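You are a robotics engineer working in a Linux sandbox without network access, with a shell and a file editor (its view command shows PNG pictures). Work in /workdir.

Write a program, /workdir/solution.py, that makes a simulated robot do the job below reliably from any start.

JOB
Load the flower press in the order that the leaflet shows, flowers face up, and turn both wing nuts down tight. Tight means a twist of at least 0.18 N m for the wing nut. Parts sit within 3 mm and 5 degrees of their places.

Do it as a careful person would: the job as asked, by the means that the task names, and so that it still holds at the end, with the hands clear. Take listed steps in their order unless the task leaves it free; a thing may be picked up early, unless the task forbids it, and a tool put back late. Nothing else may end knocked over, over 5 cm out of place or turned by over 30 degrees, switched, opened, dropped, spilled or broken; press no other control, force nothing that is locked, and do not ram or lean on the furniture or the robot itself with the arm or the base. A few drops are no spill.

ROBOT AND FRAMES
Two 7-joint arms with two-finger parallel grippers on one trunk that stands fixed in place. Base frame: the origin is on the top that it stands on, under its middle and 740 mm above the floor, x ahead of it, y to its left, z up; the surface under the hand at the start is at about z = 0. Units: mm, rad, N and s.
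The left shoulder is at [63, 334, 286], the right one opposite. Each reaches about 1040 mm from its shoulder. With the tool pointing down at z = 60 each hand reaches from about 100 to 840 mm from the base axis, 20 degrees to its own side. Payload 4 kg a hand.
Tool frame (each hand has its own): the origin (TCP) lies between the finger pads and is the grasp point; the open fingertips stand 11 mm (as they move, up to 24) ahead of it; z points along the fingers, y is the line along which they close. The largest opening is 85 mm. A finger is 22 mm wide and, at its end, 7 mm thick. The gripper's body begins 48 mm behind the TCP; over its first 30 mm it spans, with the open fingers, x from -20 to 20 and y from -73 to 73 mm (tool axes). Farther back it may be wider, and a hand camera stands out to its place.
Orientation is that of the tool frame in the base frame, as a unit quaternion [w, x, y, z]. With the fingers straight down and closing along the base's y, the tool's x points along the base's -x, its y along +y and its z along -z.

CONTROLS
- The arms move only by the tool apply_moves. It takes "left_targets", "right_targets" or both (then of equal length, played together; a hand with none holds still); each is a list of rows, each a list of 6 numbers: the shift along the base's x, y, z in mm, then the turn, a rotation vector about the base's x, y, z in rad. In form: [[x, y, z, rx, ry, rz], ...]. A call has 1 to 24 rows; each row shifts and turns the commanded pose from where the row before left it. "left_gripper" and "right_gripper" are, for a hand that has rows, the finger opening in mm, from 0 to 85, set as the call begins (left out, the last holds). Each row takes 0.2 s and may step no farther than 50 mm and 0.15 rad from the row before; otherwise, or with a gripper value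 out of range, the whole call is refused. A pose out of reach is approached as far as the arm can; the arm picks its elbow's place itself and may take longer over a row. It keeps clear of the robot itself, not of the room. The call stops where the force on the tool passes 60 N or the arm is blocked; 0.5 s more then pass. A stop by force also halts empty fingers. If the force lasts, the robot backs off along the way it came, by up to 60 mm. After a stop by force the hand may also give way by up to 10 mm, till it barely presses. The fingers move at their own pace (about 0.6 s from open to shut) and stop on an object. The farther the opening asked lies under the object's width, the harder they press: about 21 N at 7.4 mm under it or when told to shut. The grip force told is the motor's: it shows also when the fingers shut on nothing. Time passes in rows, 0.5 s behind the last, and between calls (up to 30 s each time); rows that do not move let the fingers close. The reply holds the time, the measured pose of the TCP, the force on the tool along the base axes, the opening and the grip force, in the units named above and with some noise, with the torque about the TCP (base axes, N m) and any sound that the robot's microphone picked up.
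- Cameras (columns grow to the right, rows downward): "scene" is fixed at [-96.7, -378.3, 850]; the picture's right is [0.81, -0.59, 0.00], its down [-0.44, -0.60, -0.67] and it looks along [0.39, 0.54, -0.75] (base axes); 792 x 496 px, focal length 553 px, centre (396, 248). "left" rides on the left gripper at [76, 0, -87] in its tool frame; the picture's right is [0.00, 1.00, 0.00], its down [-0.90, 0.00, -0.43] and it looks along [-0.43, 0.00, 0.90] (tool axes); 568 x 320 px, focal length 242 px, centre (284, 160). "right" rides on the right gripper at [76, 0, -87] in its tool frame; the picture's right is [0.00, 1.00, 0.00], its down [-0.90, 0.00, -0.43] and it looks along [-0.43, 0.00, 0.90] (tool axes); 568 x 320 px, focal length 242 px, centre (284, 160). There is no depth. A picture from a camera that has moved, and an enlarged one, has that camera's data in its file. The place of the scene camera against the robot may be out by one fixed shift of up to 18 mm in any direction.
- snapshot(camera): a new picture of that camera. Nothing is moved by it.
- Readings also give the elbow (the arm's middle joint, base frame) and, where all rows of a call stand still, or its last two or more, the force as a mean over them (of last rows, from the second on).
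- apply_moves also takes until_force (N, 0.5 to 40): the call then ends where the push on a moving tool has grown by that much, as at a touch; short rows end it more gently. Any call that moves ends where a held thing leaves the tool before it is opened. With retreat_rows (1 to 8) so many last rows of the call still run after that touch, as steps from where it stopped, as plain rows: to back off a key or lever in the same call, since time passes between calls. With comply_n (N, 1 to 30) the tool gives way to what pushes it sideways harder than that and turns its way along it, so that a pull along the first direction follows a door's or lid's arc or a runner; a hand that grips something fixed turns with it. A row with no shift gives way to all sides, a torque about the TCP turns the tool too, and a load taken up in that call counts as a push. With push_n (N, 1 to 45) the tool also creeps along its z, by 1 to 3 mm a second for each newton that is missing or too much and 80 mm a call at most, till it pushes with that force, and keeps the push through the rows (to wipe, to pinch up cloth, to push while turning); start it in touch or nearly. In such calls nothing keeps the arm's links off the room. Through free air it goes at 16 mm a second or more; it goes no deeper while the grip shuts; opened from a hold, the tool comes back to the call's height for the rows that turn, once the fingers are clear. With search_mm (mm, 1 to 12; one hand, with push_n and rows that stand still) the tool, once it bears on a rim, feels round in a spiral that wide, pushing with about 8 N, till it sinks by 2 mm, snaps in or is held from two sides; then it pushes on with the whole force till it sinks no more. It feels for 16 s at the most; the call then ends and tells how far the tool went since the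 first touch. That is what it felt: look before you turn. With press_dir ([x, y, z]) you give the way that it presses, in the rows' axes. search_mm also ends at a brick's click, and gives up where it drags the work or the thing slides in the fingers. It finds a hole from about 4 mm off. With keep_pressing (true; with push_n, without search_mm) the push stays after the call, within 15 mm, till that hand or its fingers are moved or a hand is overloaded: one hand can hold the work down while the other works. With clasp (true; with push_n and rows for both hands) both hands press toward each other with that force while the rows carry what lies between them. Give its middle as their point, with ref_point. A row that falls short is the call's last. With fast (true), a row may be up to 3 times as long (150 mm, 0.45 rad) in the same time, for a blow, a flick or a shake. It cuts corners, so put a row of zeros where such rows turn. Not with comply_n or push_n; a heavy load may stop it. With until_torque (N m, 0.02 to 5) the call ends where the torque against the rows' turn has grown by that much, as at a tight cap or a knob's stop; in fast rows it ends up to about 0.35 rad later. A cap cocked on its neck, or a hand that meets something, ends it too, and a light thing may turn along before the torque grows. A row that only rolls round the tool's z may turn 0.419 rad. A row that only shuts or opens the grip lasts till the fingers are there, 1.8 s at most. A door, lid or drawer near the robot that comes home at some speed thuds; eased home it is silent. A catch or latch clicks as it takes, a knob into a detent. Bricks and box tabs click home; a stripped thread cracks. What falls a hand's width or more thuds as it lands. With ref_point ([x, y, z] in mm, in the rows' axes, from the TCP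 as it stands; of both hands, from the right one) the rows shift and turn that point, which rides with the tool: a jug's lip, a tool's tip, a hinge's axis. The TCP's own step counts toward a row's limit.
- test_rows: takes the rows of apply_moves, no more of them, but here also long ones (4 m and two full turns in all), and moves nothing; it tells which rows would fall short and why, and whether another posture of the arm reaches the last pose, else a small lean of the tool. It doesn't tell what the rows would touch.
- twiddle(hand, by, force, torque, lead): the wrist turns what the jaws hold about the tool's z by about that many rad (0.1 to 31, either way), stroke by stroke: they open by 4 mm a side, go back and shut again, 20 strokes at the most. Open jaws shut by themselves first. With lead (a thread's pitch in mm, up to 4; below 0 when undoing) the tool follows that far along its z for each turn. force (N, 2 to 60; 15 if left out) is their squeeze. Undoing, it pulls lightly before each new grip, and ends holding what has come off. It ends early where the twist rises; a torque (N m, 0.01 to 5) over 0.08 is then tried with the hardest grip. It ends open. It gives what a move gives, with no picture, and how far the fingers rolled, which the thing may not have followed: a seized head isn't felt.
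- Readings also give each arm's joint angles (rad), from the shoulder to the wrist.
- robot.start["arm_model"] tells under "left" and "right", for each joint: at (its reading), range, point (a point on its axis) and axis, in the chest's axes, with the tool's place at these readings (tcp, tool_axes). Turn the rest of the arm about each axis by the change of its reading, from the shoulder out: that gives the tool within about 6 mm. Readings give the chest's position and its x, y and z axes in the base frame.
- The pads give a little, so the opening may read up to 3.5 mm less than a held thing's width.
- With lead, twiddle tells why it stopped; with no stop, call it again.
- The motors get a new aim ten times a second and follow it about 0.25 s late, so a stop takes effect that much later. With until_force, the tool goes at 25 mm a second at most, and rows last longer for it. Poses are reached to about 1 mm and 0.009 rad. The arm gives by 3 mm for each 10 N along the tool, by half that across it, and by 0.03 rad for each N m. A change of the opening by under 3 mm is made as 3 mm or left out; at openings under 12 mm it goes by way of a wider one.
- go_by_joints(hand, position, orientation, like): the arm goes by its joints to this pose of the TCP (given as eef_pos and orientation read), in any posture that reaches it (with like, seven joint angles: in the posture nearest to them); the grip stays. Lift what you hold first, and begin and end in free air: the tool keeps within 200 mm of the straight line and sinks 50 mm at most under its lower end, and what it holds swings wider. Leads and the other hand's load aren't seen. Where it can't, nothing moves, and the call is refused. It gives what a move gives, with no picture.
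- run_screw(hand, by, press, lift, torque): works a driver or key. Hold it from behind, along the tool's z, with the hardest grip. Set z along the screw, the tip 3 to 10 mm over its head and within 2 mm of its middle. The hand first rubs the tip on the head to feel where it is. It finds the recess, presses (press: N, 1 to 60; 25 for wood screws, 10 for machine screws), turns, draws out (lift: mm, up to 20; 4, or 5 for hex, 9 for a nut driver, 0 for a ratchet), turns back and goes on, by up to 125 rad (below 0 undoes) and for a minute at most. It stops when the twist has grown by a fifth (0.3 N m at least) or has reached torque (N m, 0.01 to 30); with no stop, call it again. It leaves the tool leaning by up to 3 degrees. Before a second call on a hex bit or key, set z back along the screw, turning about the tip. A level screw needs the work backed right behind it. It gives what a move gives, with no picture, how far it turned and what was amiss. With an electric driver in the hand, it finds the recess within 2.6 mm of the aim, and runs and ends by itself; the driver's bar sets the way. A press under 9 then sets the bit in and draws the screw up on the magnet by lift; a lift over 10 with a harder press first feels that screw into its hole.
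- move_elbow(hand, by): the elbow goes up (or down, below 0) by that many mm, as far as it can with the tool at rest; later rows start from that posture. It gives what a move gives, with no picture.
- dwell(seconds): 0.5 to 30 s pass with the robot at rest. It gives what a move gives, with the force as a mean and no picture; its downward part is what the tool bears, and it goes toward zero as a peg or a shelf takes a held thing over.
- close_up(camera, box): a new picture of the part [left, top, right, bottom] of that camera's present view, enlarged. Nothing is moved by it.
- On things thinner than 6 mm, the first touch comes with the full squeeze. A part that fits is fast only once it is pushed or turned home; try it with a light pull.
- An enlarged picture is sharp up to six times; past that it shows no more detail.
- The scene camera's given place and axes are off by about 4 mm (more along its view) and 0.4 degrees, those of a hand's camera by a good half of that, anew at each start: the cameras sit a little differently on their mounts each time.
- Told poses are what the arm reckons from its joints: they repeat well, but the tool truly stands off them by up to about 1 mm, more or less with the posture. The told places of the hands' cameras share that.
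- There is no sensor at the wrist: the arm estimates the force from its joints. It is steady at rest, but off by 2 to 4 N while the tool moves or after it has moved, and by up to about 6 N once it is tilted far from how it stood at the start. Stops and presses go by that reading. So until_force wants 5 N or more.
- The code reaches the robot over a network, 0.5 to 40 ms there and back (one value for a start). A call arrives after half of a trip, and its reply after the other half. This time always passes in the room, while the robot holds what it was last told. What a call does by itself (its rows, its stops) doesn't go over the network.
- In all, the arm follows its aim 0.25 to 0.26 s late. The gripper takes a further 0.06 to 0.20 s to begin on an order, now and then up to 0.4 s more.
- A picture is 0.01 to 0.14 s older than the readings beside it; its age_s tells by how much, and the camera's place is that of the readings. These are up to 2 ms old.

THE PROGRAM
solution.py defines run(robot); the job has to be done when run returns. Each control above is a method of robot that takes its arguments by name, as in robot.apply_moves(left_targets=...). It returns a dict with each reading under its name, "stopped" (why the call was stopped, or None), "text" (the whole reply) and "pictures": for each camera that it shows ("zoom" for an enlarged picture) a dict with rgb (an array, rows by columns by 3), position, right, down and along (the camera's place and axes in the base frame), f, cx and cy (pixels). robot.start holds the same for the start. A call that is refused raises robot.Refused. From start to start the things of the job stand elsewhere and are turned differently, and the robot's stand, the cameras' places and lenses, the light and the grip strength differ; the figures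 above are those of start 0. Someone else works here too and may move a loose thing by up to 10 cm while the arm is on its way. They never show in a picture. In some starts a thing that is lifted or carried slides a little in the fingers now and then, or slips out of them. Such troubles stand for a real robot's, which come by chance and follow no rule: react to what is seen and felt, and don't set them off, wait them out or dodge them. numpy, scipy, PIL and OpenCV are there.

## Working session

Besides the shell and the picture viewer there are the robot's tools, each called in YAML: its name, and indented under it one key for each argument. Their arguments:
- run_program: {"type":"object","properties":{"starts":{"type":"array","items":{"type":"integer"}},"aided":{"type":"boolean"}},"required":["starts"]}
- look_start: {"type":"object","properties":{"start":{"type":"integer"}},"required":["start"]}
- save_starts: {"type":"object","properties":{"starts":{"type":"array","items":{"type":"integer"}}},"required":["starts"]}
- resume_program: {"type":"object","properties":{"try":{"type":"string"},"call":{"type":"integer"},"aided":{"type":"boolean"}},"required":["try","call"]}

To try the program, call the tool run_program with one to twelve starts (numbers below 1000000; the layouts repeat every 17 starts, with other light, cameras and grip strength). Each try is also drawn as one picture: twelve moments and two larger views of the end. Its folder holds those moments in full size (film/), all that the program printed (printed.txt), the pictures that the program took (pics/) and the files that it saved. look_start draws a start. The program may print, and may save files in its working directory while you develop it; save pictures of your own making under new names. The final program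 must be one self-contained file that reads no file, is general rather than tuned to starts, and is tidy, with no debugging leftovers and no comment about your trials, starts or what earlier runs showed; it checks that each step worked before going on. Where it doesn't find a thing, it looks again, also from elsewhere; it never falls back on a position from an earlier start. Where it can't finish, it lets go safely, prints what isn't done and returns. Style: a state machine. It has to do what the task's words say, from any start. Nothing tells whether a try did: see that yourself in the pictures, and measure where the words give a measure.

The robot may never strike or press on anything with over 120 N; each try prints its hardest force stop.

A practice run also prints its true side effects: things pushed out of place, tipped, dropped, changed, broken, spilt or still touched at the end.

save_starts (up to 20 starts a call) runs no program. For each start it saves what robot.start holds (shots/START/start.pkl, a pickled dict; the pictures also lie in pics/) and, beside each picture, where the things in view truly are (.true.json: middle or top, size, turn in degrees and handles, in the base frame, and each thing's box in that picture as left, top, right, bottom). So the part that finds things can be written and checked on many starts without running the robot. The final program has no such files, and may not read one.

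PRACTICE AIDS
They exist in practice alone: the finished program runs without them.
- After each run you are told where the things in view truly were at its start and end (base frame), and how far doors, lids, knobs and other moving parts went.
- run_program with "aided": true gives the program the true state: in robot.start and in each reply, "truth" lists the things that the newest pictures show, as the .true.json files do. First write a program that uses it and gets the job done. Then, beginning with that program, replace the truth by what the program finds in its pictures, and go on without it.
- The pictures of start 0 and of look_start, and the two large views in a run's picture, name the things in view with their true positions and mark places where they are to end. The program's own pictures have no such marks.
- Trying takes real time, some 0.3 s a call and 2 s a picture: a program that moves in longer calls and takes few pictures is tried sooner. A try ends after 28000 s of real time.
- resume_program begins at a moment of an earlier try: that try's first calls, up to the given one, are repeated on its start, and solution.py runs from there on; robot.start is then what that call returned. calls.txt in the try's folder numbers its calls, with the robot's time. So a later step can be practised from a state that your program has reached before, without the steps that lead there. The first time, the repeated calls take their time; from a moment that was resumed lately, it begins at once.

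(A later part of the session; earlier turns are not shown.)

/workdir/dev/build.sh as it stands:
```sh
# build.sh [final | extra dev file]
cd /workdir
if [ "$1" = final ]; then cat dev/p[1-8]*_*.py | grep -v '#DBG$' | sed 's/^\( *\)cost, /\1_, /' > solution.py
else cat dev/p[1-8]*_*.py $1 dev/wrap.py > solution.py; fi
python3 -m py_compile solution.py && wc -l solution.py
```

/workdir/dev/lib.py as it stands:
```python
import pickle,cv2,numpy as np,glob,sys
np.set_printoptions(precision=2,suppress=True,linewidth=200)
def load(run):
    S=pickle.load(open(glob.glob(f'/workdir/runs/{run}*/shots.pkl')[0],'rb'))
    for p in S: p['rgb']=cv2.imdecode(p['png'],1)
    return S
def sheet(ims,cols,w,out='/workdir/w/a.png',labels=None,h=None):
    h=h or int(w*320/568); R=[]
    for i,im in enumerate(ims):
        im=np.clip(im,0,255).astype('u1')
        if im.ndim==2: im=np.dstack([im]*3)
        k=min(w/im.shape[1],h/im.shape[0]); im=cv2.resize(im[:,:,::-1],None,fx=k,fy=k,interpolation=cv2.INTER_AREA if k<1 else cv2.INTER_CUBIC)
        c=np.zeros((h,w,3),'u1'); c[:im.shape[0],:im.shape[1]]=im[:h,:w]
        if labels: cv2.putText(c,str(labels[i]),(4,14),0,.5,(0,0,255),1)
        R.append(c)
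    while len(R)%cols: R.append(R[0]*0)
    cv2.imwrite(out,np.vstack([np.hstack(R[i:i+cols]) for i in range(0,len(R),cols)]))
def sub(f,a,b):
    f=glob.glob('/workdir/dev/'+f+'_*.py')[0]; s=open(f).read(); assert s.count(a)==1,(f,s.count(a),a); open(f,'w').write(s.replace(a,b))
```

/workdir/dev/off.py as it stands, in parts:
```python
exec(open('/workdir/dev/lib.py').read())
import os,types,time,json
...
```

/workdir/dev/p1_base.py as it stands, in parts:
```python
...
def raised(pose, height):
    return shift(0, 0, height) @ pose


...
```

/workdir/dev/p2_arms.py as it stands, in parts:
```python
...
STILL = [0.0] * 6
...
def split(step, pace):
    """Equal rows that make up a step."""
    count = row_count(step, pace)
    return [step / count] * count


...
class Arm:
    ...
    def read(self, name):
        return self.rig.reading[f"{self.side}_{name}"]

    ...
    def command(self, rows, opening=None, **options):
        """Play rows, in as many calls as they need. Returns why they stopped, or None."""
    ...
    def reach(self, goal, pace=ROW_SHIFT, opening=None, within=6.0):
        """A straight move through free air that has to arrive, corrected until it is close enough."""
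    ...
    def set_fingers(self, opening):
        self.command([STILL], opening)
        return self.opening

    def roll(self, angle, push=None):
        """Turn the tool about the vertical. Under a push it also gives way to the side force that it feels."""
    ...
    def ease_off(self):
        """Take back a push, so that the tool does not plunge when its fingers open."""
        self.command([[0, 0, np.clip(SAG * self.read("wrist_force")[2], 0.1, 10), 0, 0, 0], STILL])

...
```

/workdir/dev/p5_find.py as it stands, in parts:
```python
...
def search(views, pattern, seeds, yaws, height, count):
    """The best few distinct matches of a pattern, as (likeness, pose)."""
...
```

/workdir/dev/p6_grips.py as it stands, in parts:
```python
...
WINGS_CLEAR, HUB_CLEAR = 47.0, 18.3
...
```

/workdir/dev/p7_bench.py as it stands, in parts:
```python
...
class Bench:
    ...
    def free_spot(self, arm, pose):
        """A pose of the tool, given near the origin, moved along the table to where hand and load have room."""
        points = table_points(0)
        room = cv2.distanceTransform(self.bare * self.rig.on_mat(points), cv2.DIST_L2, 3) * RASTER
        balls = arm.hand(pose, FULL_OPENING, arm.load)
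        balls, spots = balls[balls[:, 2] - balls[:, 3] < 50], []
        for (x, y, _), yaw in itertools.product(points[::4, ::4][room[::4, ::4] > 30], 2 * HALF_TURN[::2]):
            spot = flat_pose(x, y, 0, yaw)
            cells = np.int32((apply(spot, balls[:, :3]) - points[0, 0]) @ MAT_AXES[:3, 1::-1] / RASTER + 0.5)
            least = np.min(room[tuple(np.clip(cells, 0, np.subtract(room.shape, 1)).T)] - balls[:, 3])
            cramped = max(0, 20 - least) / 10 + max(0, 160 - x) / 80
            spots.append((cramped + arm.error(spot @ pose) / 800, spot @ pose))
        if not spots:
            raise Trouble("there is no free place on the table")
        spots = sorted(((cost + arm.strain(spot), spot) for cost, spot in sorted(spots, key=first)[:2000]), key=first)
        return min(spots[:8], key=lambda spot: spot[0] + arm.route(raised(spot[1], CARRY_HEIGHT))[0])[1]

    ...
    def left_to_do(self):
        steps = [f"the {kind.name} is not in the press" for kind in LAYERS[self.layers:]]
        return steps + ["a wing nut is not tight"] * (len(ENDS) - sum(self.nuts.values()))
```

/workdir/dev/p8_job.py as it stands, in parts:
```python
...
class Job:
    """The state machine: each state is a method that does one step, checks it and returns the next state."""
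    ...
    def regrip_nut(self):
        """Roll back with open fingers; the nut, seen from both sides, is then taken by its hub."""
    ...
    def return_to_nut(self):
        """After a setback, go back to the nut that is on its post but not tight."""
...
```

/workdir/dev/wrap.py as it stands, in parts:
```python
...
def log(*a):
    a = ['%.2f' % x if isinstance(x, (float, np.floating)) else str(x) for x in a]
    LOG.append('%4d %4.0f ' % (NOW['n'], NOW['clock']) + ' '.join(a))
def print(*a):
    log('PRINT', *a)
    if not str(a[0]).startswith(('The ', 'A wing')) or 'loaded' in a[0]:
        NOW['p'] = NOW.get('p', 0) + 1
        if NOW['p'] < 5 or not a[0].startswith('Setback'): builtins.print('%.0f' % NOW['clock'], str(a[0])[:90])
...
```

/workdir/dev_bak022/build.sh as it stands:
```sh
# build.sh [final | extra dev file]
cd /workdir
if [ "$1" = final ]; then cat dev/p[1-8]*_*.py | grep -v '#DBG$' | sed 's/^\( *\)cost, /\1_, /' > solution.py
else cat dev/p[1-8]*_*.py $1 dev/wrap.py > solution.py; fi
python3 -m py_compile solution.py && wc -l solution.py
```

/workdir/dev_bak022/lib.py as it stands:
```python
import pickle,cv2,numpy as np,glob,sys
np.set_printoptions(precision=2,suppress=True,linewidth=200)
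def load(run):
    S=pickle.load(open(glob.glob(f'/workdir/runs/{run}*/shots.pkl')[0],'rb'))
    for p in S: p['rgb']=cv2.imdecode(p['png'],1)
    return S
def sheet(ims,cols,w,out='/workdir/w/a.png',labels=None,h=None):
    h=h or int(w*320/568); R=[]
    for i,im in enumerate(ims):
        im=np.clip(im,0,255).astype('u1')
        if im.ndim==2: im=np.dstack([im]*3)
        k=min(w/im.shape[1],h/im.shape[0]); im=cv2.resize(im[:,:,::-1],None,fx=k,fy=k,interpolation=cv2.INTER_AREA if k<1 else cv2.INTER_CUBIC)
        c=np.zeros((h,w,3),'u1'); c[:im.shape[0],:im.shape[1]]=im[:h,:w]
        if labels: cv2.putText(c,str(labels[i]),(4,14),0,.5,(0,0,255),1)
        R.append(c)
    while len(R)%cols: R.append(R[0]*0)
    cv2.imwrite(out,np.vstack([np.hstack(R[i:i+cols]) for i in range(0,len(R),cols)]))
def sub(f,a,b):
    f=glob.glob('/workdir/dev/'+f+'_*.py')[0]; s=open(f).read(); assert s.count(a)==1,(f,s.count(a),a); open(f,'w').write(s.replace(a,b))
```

run_program:
  starts: [17,33,34,51,49,13]

```text
start 17: the program ran to its end; ended at 1139 s after 1051 calls; force stops 0; side effects: none; picture: runs/023_start17/film.png
truly, at the start (base frame, mm): press base middle [193.0, 173.0, 30.0], turned 134.0 degrees; vent card middle [383.0, -128.0, 14.0], turned -67.0 degrees; violet blotter middle [176.0, 389.0, 14.0], turned -58.0 degrees; felt pad middle [324.0, 484.0, 14.0], turned -58.0 degrees; daisy blotter middle [302.0, -163.0, 14.0], turned -67.0 degrees; vent card middle [250.0, 437.0, 14.0], turned -58.0 degrees; top board middle [477.0, -197.0, 26.0], turned -87.0 degrees; wing nut middle [128.0, 93.0, 11.0], turned -70.0 degrees; wing nut middle [249.0, 1.0, 11.0], turned -29.0 degrees; flower press leaflet middle [607.0, 185.0, 133.0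], turned -82.0 degrees; slatted rest middle [383.0, -128.0, 6.0], turned -67.0 degrees; slatted rest middle [250.0, 437.0, 6.0], turned -58.0 degrees
truly, at the end (base frame, mm): press base middle [193.0, 173.0, 30.0], turned 134.0 degrees; vent card middle [193.0, 173.0, 18.0], turned -46.0 degrees; violet blotter middle [194.0, 172.0, 22.0], turned -46.0 degrees; felt pad middle [194.0, 172.0, 26.0], turned -46.0 degrees; daisy blotter middle [193.0, 172.0, 30.0], turned 134.0 degrees; vent card middle [194.0, 172.0, 34.0], turned -46.0 degrees; top board middle [194.0, 173.0, 53.0], turned -46.0 degrees; wing nut middle [138.0, 230.0, 58.0], turned -52.0 degrees; wing nut middle [249.0, 115.0, 58.0], turned -56.0 degrees
1139 The press is loaded and both wing nuts are tight.

start 33: the program ran to its end; ended at 1202 s after 1102 calls; force stops 0; side effects: none; picture: runs/023_start33/film.png
truly, at the start (base frame, mm): press base middle [333.0, 142.0, 30.0], turned -84.0 degrees; vent card middle [425.0, -119.0, 14.0], turned -76.0 degrees; violet blotter middle [223.0, 433.0, 14.0], turned -86.0 degrees; felt pad middle [398.0, 445.0, 14.0], turned -86.0 degrees; daisy blotter middle [340.0, -141.0, 14.0], turned -76.0 degrees; vent card middle [311.0, 439.0, 14.0], turned -86.0 degrees; top board middle [558.0, -115.0, 28.0], turned -37.0 degrees; wing nut middle [192.0, -44.0, 11.0], turned -172.0 degrees; wing nut middle [147.0, 133.0, 11.0], turned 38.0 degrees; slatted rest middle [425.0, -119.0, 6.0], turned -76.0 degrees; flower press leaflet middle [615.0, 200.0, 133.0], turned -79.0 degrees; slatted rest middle [311.0, 439.0, 6.0], turned -86.0 degrees
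truly, at the end (base frame, mm): press base middle [323.0, 145.0, 30.0], turned -84.0 degrees; vent card middle [323.0, 144.0, 18.0], turned -84.0 degrees; violet blotter middle [322.0, 144.0, 22.0], turned -84.0 degrees; felt pad middle [323.0, 144.0, 26.0], turned 96.0 degrees; daisy blotter middle [323.0, 145.0, 30.0], turned 96.0 degrees; top board middle [324.0, 145.0, 53.0], turned 96.0 degrees; wing nut middle [315.0, 224.0, 58.0], turned -150.0 degrees; wing nut middle [332.0, 65.0, 58.0], turned -69.0 degrees
1202 The press is loaded and both wing nuts are tight.

start 34: the program ran to its end; ended at 1173 s after 1091 calls; force stops 0; side effects: none; picture: runs/023_start34/film.png
truly, at the start (base frame, mm): press base middle [193.0, 173.0, 30.0], turned 134.0 degrees; vent card middle [383.0, -129.0, 14.0], turned -67.0 degrees; violet blotter middle [176.0, 389.0, 14.0], turned -58.0 degrees; felt pad middle [324.0, 484.0, 14.0], turned -58.0 degrees; daisy blotter middle [302.0, -163.0, 14.0], turned -67.0 degrees; vent card middle [250.0, 437.0, 14.0], turned -58.0 degrees; top board middle [476.0, -197.0, 26.0], turned -87.0 degrees; wing nut middle [128.0, 93.0, 11.0], turned -70.0 degrees; wing nut middle [249.0, 1.0, 11.0], turned -30.0 degrees; flower press leaflet middle [607.0, 185.0, 133.0], turned -83.0 degrees; slatted rest middle [383.0, -129.0, 6.0], turned -67.0 degrees; slatted rest middle [250.0, 437.0, 6.0], turned -58.0 degrees
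truly, at the end (base frame, mm): press base middle [194.0, 174.0, 30.0], turned 134.0 degrees; vent card middle [194.0, 175.0, 18.0], turned -46.0 degrees; violet blotter middle [194.0, 174.0, 22.0], turned -46.0 degrees; felt pad middle [193.0, 173.0, 26.0], turned -46.0 degrees; vent card middle [194.0, 174.0, 34.0], turned -46.0 degrees; top board middle [194.0, 174.0, 53.0], turned -46.0 degrees; wing nut middle [250.0, 116.0, 58.0], turned -57.0 degrees; wing nut middle [139.0, 231.0, 58.0], turned -56.0 degrees
1173 The press is loaded and both wing nuts are tight.

start 51: the program ran to its end; ended at 1175 s after 1086 calls; force stops 0; side effects: none; picture: runs/023_start51/film.png
truly, at the start (base frame, mm): press base middle [193.0, 173.0, 30.0], turned 134.0 degrees; vent card middle [383.0, -129.0, 14.0], turned -67.0 degrees; violet blotter middle [176.0, 389.0, 14.0], turned -58.0 degrees; felt pad middle [324.0, 484.0, 14.0], turned -58.0 degrees; daisy blotter middle [302.0, -163.0, 14.0], turned -67.0 degrees; vent card middle [250.0, 437.0, 14.0], turned -58.0 degrees; top board middle [476.0, -197.0, 26.0], turned -87.0 degrees; wing nut middle [128.0, 93.0, 11.0], turned -70.0 degrees; wing nut middle [249.0, 1.0, 11.0], turned -30.0 degrees; flower press leaflet middle [607.0, 185.0, 133.0], turned -83.0 degrees; slatted rest middle [383.0, -129.0, 6.0], turned -67.0 degrees; slatted rest middle [250.0, 437.0, 6.0], turned -58.0 degrees
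truly, at the end (base frame, mm): press base middle [194.0, 174.0, 30.0], turned 134.0 degrees; vent card middle [194.0, 175.0, 18.0], turned -46.0 degrees; violet blotter middle [193.0, 173.0, 22.0], turned -46.0 degrees; felt pad middle [195.0, 174.0, 26.0], turned -45.0 degrees; vent card middle [193.0, 173.0, 34.0], turned -46.0 degrees; top board middle [193.0, 174.0, 53.0], turned -46.0 degrees; wing nut middle [138.0, 231.0, 58.0], turned -55.0 degrees; wing nut middle [250.0, 117.0, 58.0], turned -56.0 degrees
1175 The press is loaded and both wing nuts are tight.

start 49: the program ran to its end; ended at 1143 s after 1076 calls; force stops 0; side effects: none; picture: runs/023_start49/film.png
truly, at the start (base frame, mm): press base middle [124.0, 59.0, 30.0], turned -41.0 degrees; vent card middle [372.0, -157.0, 14.0], turned -101.0 degrees; violet blotter middle [214.0, 379.0, 14.0], turned -57.0 degrees; felt pad middle [362.0, 474.0, 14.0], turned -57.0 degrees; daisy blotter middle [286.0, -142.0, 14.0], turned -100.0 degrees; vent card middle [288.0, 426.0, 14.0], turned -57.0 degrees; top board middle [449.0, -168.0, 29.0], turned 67.0 degrees; wing nut middle [204.0, 125.0, 11.0], turned 107.0 degrees; wing nut middle [264.0, 60.0, 11.0], turned -39.0 degrees; slatted rest middle [373.0, -158.0, 6.0], turned -100.0 degrees; flower press leaflet middle [615.0, 200.0, 133.0], turned -79.0 degrees; slatted rest middle [288.0, 426.0, 6.0], turned -57.0 degrees
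truly, at the end (base frame, mm): press base middle [117.0, 47.0, 30.0], turned -46.0 degrees; vent card middle [116.0, 46.0, 18.0], turned 134.0 degrees; violet blotter middle [117.0, 47.0, 22.0], turned -46.0 degrees; felt pad middle [116.0, 47.0, 26.0], turned -46.0 degrees; top board middle [118.0, 47.0, 53.0], turned 134.0 degrees; wing nut middle [61.0, 105.0, 58.0], turned 136.0 degrees; wing nut middle [172.0, -11.0, 58.0], turned -59.0 degrees
1143 The press is loaded and both wing nuts are tight.

start 13: the program ran to its end; ended at 1214 s after 1160 calls; force stops 0; side effects: none; picture: runs/023_start13/film.png
truly, at the start (base frame, mm): press base middle [341.0, 76.0, 30.0], turned -79.0 degrees; vent card middle [252.0, -215.0, 14.0], turned -85.0 degrees; violet blotter middle [229.0, 381.0, 14.0], turned -90.0 degrees; felt pad middle [405.0, 382.0, 14.0], turned -90.0 degrees; daisy blotter middle [164.0, -222.0, 14.0], turned -85.0 degrees; vent card middle [317.0, 382.0, 14.0], turned -90.0 degrees; top board middle [350.0, -303.0, 26.0], turned -78.0 degrees; wing nut middle [185.0, 222.0, 11.0], turned -6.0 degrees; wing nut middle [125.0, 79.0, 11.0], turned 40.0 degrees; flower press leaflet middle [615.0, 129.0, 133.0], turned -79.0 degrees; slatted rest middle [317.0, 382.0, 6.0], turned -90.0 degrees; slatted rest middle [252.0, -215.0, 6.0], turned -85.0 degrees
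truly, at the end (base frame, mm): press base middle [337.0, 67.0, 30.0], turned -86.0 degrees; violet blotter middle [337.0, 67.0, 22.0], turned -86.0 degrees; felt pad middle [336.0, 68.0, 26.0], turned 94.0 degrees; daisy blotter middle [337.0, 67.0, 30.0], turned -86.0 degrees; vent card middle [336.0, 67.0, 18.0], turned -86.0 degrees; top board middle [336.0, 67.0, 53.0], turned 94.0 degrees; wing nut middle [343.0, -13.0, 58.0], turned 89.0 degrees; wing nut middle [331.0, 147.0, 58.0], turned 85.0 degrees; teal letter middle [137.0, 657.0, 42.0], turned -83.0 degrees; wooden bird middle [296.0, 729.0, 22.0], turned -67.0 degrees
312 Setback: the right hand stopped in row 6 (right hand): the held thing left the tool
397 Setback: the right hand stopped in row 6 (right hand): the held thing left the tool
1214 The press is loaded and both wing nuts are tight.
```

```bash
cd /workdir; cp -r dev dev_bak023; grep -h SOUND runs/02*/log.txt | cut -c10-120 | sort | uniq -c | sort -rn | head; for r in runs/02[23]_start*; do grep -B12 'STATE count_nut' $r/log.txt | grep ' stroke ' | sed 's/.*stroke \([0-9]*\) \[\(.*\)\] turned \([-0-9.]*\) .* base \([-0-9.]*\) h \(.*\)/\1|\2|\3|\4|\5/' | awk -F'|' -v r=$r '{n=split($2,a," "); printf "%s k=%s n=%d last %s %s %s turned %s base %s h %s\n", r,$1,n,a[n-2],a[n-1],a[n],$3,$4,$5}'; done; grep -n 'slide\|STATE count_nut' runs/023_start17/log.txt; tail -5 runs/023_start34/calls.txt | cut -c1-200
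```

```text
      2  SOUND heard: thud
runs/022_start17 k=11 n=26 last 0.1 0.14 0.24 turned -0.01 base 0.05 h 49.40
runs/022_start17 k=12 n=3 last 0.3 0.38 0.52 turned 0.00 base 0.05 h 48.80
runs/022_start19 k=11 n=26 last -0.03 0.06 0.11 turned -0.02 base 0.01 h 49.20
runs/022_start19 k=12 n=4 last 0.25 0.33 0.5 turned 0.01 base 0.01 h 48.70
runs/022_start19 k=11 n=26 last -0.1 -0.01 0.12 turned -0.00 base -0.07 h 49.10
runs/022_start19 k=12 n=4 last 0.14 0.32 0.3 turned 0.01 base -0.07 h 48.60
runs/022_start20 k=11 n=26 last 0.12 0.15 0.16 turned -0.00 base 0.16 h 49.30
runs/022_start20 k=12 n=4 last 0.4 0.53 0.67 turned 0.01 base 0.16 h 48.60
runs/022_start20 k=12 n=6 last 0.51 0.68 0.61 turned 0.13 base 0.20 h 48.80
runs/022_start21 k=11 n=27 last 0.03 0.1 0.15 turned 0.00 base -0.01 h 49.60
runs/022_start21 k=12 n=3 last 0.23 0.28 0.44 turned -0.00 base -0.01 h 49.00
runs/022_start21 k=12 n=5 last 0.39 0.39 0.5 turned 0.04 base 0.10 h 48.90
runs/022_start22 k=11 n=27 last 0.09 0.25 0.34 turned 0.00 base 0.07 h 49.00
runs/022_start22 k=12 n=3 last 0.29 0.49 0.56 turned 0.00 base 0.07 h 48.30
runs/022_start22 k=11 n=27 last 0.14 0.3 0.29 turned 0.01 base 0.10 h 49.00
runs/022_start22 k=12 n=4 last 0.33 0.46 0.49 turned 0.03 base 0.10 h 48.50
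runs/022_start24 k=11 n=27 last 0.02 0.18 0.14 turned 0.00 base 0.04 h 49.20
runs/022_start24 k=12 n=3 last 0.29 0.42 0.54 turned 0.01 base 0.04 h 48.40
runs/022_start24 k=12 n=5 last 0.25 0.53 0.4 turned 0.09 base 0.05 h 48.30
runs/022_start26 k=11 n=26 last 0.1 0.21 0.16 turned -0.00 base 0.05 h 49.90
runs/022_start26 k=12 n=4 last 0.3 0.43 0.63 turned 0.01 base 0.05 h 49.40
runs/022_start26 k=11 n=26 last -0.06 -0.01 0.07 turned 0.00 base 0.01 h 49.70
runs/022_start26 k=12 n=3 last 0.32 0.39 0.52 turned 0.01 base 0.02 h 49.20
runs/022_start28 k=11 n=26 last -0.03 0. 0.11 turned 0.00 base -0.01 h 49.70
runs/022_start28 k=12 n=3 last 0.21 0.42 0.45 turned 0.00 base -0.01 h 48.80
runs/022_start28 k=11 n=26 last -0.06 0.09 0.2 turned -0.00 base 0.05 h 49.30
runs/022_start28 k=12 n=4 last 0.23 0.46 0.49 turned 0.01 base 0.05 h 48.70
runs/022_start29 k=11 n=27 last 0.05 0.07 0.07 turned -0.01 base -0.11 h 49.30
runs/022_start29 k=12 n=3 last 0.13 0.21 0.39 turned 0.00 base -0.11 h 48.80
runs/022_start29 k=11 n=26 last -0.1 -0.1 0.13 turned 0.00 base -0.10 h 49.20
runs/022_start29 k=12 n=4 last 0.16 0.37 0.5 turned 0.03 base -0.09 h 48.70
runs/022_start31 k=12 n=6 last 0.44 0.46 0.94 turned 0.00 base 0.23 h 48.70
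runs/022_start31 k=11 n=27 last 0.14 0.15 0.28 turned 0.00 base 0.19 h 49.30
runs/022_start31 k=12 n=5 last 0.48 0.65 0.53 turned 0.00 base 0.20 h 48.80
runs/022_start32 k=11 n=26 last -0.05 0.06 0.3 turned -0.02 base -0.04 h 49.20
runs/022_start32 k=12 n=2 last  0.34 0.47 turned 0.00 base -0.04 h 48.60
runs/022_start32 k=11 n=26 last -0.14 -0.08 -0.01 turned -0.01 base 0.00 h 49.20
runs/022_start32 k=12 n=3 last 0.22 0.39 0.44 turned 0.01 base 0.00 h 48.50
runs/022_start33 k=11 n=26 last 0.23 0.36 0.35 turned 0.01 base 0.11 h 49.30
runs/022_start33 k=12 n=4 last 0.4 0.44 0.62 turned 0.01 base 0.11 h 48.80
runs/023_start13 k=12 n=6 last 0.62 0.74 0.91 turned 0.01 base 0.29 h 47.90
runs/023_start13 k=12 n=7 last 0.6 0.44 0.99 turned 0.03 base 0.25 h 48.10
runs/023_start17 k=11 n=26 last 0.12 0.11 0.19 turned 0.00 base 0.06 h 49.40
runs/023_start17 k=12 n=4 last 0.35 0.41 0.51 turned 0.00 base 0.06 h 48.90
runs/023_start17 k=11 n=26 last 0.09 0.1 0.13 turned -0.00 base 0.08 h 49.40
runs/023_start17 k=12 n=3 last 0.32 0.44 0.53 turned 0.01 base 0.09 h 48.90
runs/023_start33 k=11 n=27 last 0.19 0.22 0.22 turned 0.00 base 0.02 h 49.10
runs/023_start33 k=12 n=3 last 0.32 0.49 0.62 turned 0.00 base 0.03 h 48.50
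runs/023_start33 k=11 n=26 last 0.1 0.2 0.19 turned 0.00 base 0.11 h 49.20
runs/023_start33 k=12 n=4 last 0.28 0.43 0.66 turned 0.01 base 0.11 h 48.70
runs/023_start34 k=11 n=27 last 0.05 0.14 0.19 turned -0.00 base 0.06 h 49.00
runs/023_start34 k=12 n=4 last 0.33 0.45 0.53 turned 0.01 base 0.06 h 48.50
runs/023_start34 k=11 n=27 last 0.04 0.16 0.16 turned 0.00 base 0.01 h 48.90
runs/023_start34 k=12 n=4 last 0.32 0.41 0.54 turned 0.02 base 0.01 h 48.40
runs/023_start49 k=11 n=26 last -0.08 -0.1 0.05 turned 0.01 base -0.14 h 49.20
runs/023_start49 k=12 n=4 last 0.06 0.07 0.48 turned 0.00 base -0.14 h 48.70
runs/023_start49 k=11 n=27 last -0.11 -0.08 -0.12 turned 0.01 base -0.13 h 49.30
runs/023_start49 k=12 n=4 last 0.23 0.16 0.25 turned 0.01 base -0.13 h 48.80
runs/023_start51 k=11 n=26 last 0.05 0.01 0.05 turned -0.00 base -0.01 h 49.80
runs/023_start51 k=12 n=4 last 0.31 0.32 0.54 turned 0.01 base 0.00 h 49.30
runs/023_start51 k=11 n=26 last -0.1 -0.05 -0.04 turned 0.00 base -0.05 h 49.50
runs/023_start51 k=12 n=4 last 0.25 0.34 0.37 turned 0.04 base -0.05 h 49.00
267: 661  719 STATE count_nut
270: 662  720 STATE slide_press
271: 662  720 slide 0.51 right 0 0 [ 40. -60.   0.]
384:1035 1115 STATE count_nut
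387:1036 1116 STATE slide_press
388:1036 1116 slide 0.41 right 0 0 [-35.52  63.68   0.52]
1087 1166.0 s apply_moves
1088 1168.0 s apply_moves
1089 1170.0 s apply_moves
1090 1171.9 s apply_moves
1091 1173.0 s apply_moves
```

```bash
cd /workdir && cat > w/s7.py <<'E'
import glob,re,numpy as np
np.set_printoptions(precision=2,suppress=True,linewidth=200)
for f in sorted(glob.glob('/workdir/runs/02[123]_start*/log.txt')):
    nuts=[]
    for l in open(f):
        m=re.search(r' stroke (\d+) \[(.*?)\] turned (\S+)',l)
        if m:
            if m[1]=='0': nuts.append([])
            nuts[-1].append((int(m[1]),np.array(m[2].split(),float),float(m[3])))
    out=[]
    for N in nuts:
        T=np.concatenate([t for k,t,_ in N if k<=10]); base=np.median(T); g=np.convolve(T,np.ones(3)/3,'valid')-base
        fine=np.concatenate([t for k,t,_ in N if k<=11 and len(t)>12] or [[0]*9])[:-4]
        out.append('sd %.2f max1 %.2f max3 %.2f maxturn %.2f fine %d'%(T.std(),T.max()-base,g.max(),max(abs(x) for k,t,x in N[:-1]),sum(len(t)>12 for k,t,_ in N)))
    print(f.split('/')[-2],' | '.join(out))
E
python3 w/s7.py
```

```text
021_start0 
021_start1 sd 0.07 max1 0.19 max3 0.14 maxturn 0.02 fine 4 | sd 0.07 max1 0.19 max3 0.14 maxturn 0.01 fine 4
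021_start10 sd 0.10 max1 0.26 max3 0.19 maxturn 0.02 fine 3 | sd 0.08 max1 0.23 max3 0.11 maxturn 0.01 fine 3
021_start13 sd 0.10 max1 0.27 max3 0.17 maxturn 0.02 fine 4 | sd 0.10 max1 0.22 max3 0.16 maxturn 0.01 fine 4
021_start15 
021_start4 sd 0.10 max1 0.31 max3 0.15 maxturn 0.00 fine 2 | sd 0.06 max1 0.12 max3 0.06 maxturn 0.01 fine 3
021_start6 sd 0.07 max1 0.20 max3 0.10 maxturn 0.01 fine 3 | sd 0.06 max1 0.12 max3 0.09 maxturn 0.01 fine 4
021_start8 sd 0.10 max1 0.22 max3 0.17 maxturn 0.02 fine 4 | sd 0.09 max1 0.23 max3 0.12 maxturn 0.00 fine 3
022_start17 sd 0.05 max1 0.15 max3 0.08 maxturn 0.01 fine 1
022_start19 sd 0.06 max1 0.14 max3 0.09 maxturn 0.02 fine 1 | sd 0.06 max1 0.17 max3 0.12 maxturn 0.00 fine 2
022_start20 sd 0.07 max1 0.17 max3 0.08 maxturn 0.00 fine 1 | sd 0.09 max1 0.16 max3 0.13 maxturn 0.00 fine 1
022_start21 sd 0.10 max1 0.27 max3 0.15 maxturn 0.00 fine 1 | sd 0.09 max1 0.24 max3 0.14 maxturn 0.01 fine 1
022_start22 sd 0.06 max1 0.19 max3 0.10 maxturn 0.01 fine 2 | sd 0.05 max1 0.10 max3 0.06 maxturn 0.01 fine 2
022_start24 sd 0.06 max1 0.14 max3 0.07 maxturn 0.00 fine 2 | sd 0.09 max1 0.27 max3 0.13 maxturn 0.00 fine 2
022_start26 sd 0.06 max1 0.12 max3 0.06 maxturn 0.00 fine 1 | sd 0.05 max1 0.13 max3 0.08 maxturn 0.00 fine 1
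022_start28 sd 0.09 max1 0.18 max3 0.14 maxturn 0.00 fine 1 | sd 0.06 max1 0.18 max3 0.07 maxturn 0.00 fine 1
022_start29 sd 0.07 max1 0.21 max3 0.11 maxturn 0.01 fine 1 | sd 0.08 max1 0.23 max3 0.12 maxturn 0.00 fine 1
022_start31 sd 0.09 max1 0.24 max3 0.10 maxturn 0.00 fine 2 | sd 0.09 max1 0.37 max3 0.16 maxturn 0.00 fine 1
022_start32 sd 0.08 max1 0.18 max3 0.12 maxturn 0.02 fine 1 | sd 0.08 max1 0.21 max3 0.10 maxturn 0.01 fine 1
022_start33 sd 0.07 max1 0.20 max3 0.12 maxturn 0.01 fine 1
023_start13 sd 0.10 max1 0.23 max3 0.17 maxturn 0.00 fine 2 | sd 0.10 max1 0.17 max3 0.11 maxturn 0.01 fine 2
023_start17 sd 0.06 max1 0.12 max3 0.09 maxturn 0.00 fine 1 | sd 0.06 max1 0.16 max3 0.10 maxturn 0.00 fine 1
023_start33 sd 0.09 max1 0.21 max3 0.12 maxturn 0.00 fine 2 | sd 0.06 max1 0.21 max3 0.08 maxturn 0.00 fine 1
023_start34 sd 0.06 max1 0.13 max3 0.11 maxturn 0.00 fine 2 | sd 0.05 max1 0.12 max3 0.09 maxturn 0.00 fine 2
023_start49 sd 0.10 max1 0.23 max3 0.14 maxturn 0.01 fine 1 | sd 0.08 max1 0.17 max3 0.12 maxturn 0.01 fine 1
023_start51 sd 0.06 max1 0.14 max3 0.07 maxturn 0.00 fine 1 | sd 0.07 max1 0.25 max3 0.17 maxturn 0.00 fine 1
```

```bash
cd /workdir && python3 - <<'E'
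exec(open('dev/lib.py').read())
sub('p7',"return min(spots[:8], key","return min(spots[:20], key")
E
cat > dev/recheck.py <<'E'


# dev only: feel the first nut again at the very end
_leave = Job.leave
def leave(self):
    b = self.bench
    if not b.left_to_do():
        try:
            self.end = list(b.nuts)[0]; self.nut_height = 48.5; self.strokes = 12
            if self.return_to_nut() == self.regrip_nut:
                self.regrip_nut(); arm = self.arm; T = []
                arm.command([STILL] * 4, push_n=30, keep_pressing=True); T.append(arm.read('moment')[2])
                for _ in range(6): arm.roll(-0.04, 30); T.append(arm.read('moment')[2])
                log('RECHECK', np.array(T), 'base', np.median(self.twists[arm] or [9]))
                arm.ease_off(); arm.set_fingers(WINGS_CLEAR); arm.reach(raised(arm.pose, 45))
        except Exception as e: log('RECHECK failed', e)
    _leave(self)
Job.leave = leave
E
sh dev/build.sh "dev/drop.py dev/recheck.py"
```

```text
2174 solution.py
```

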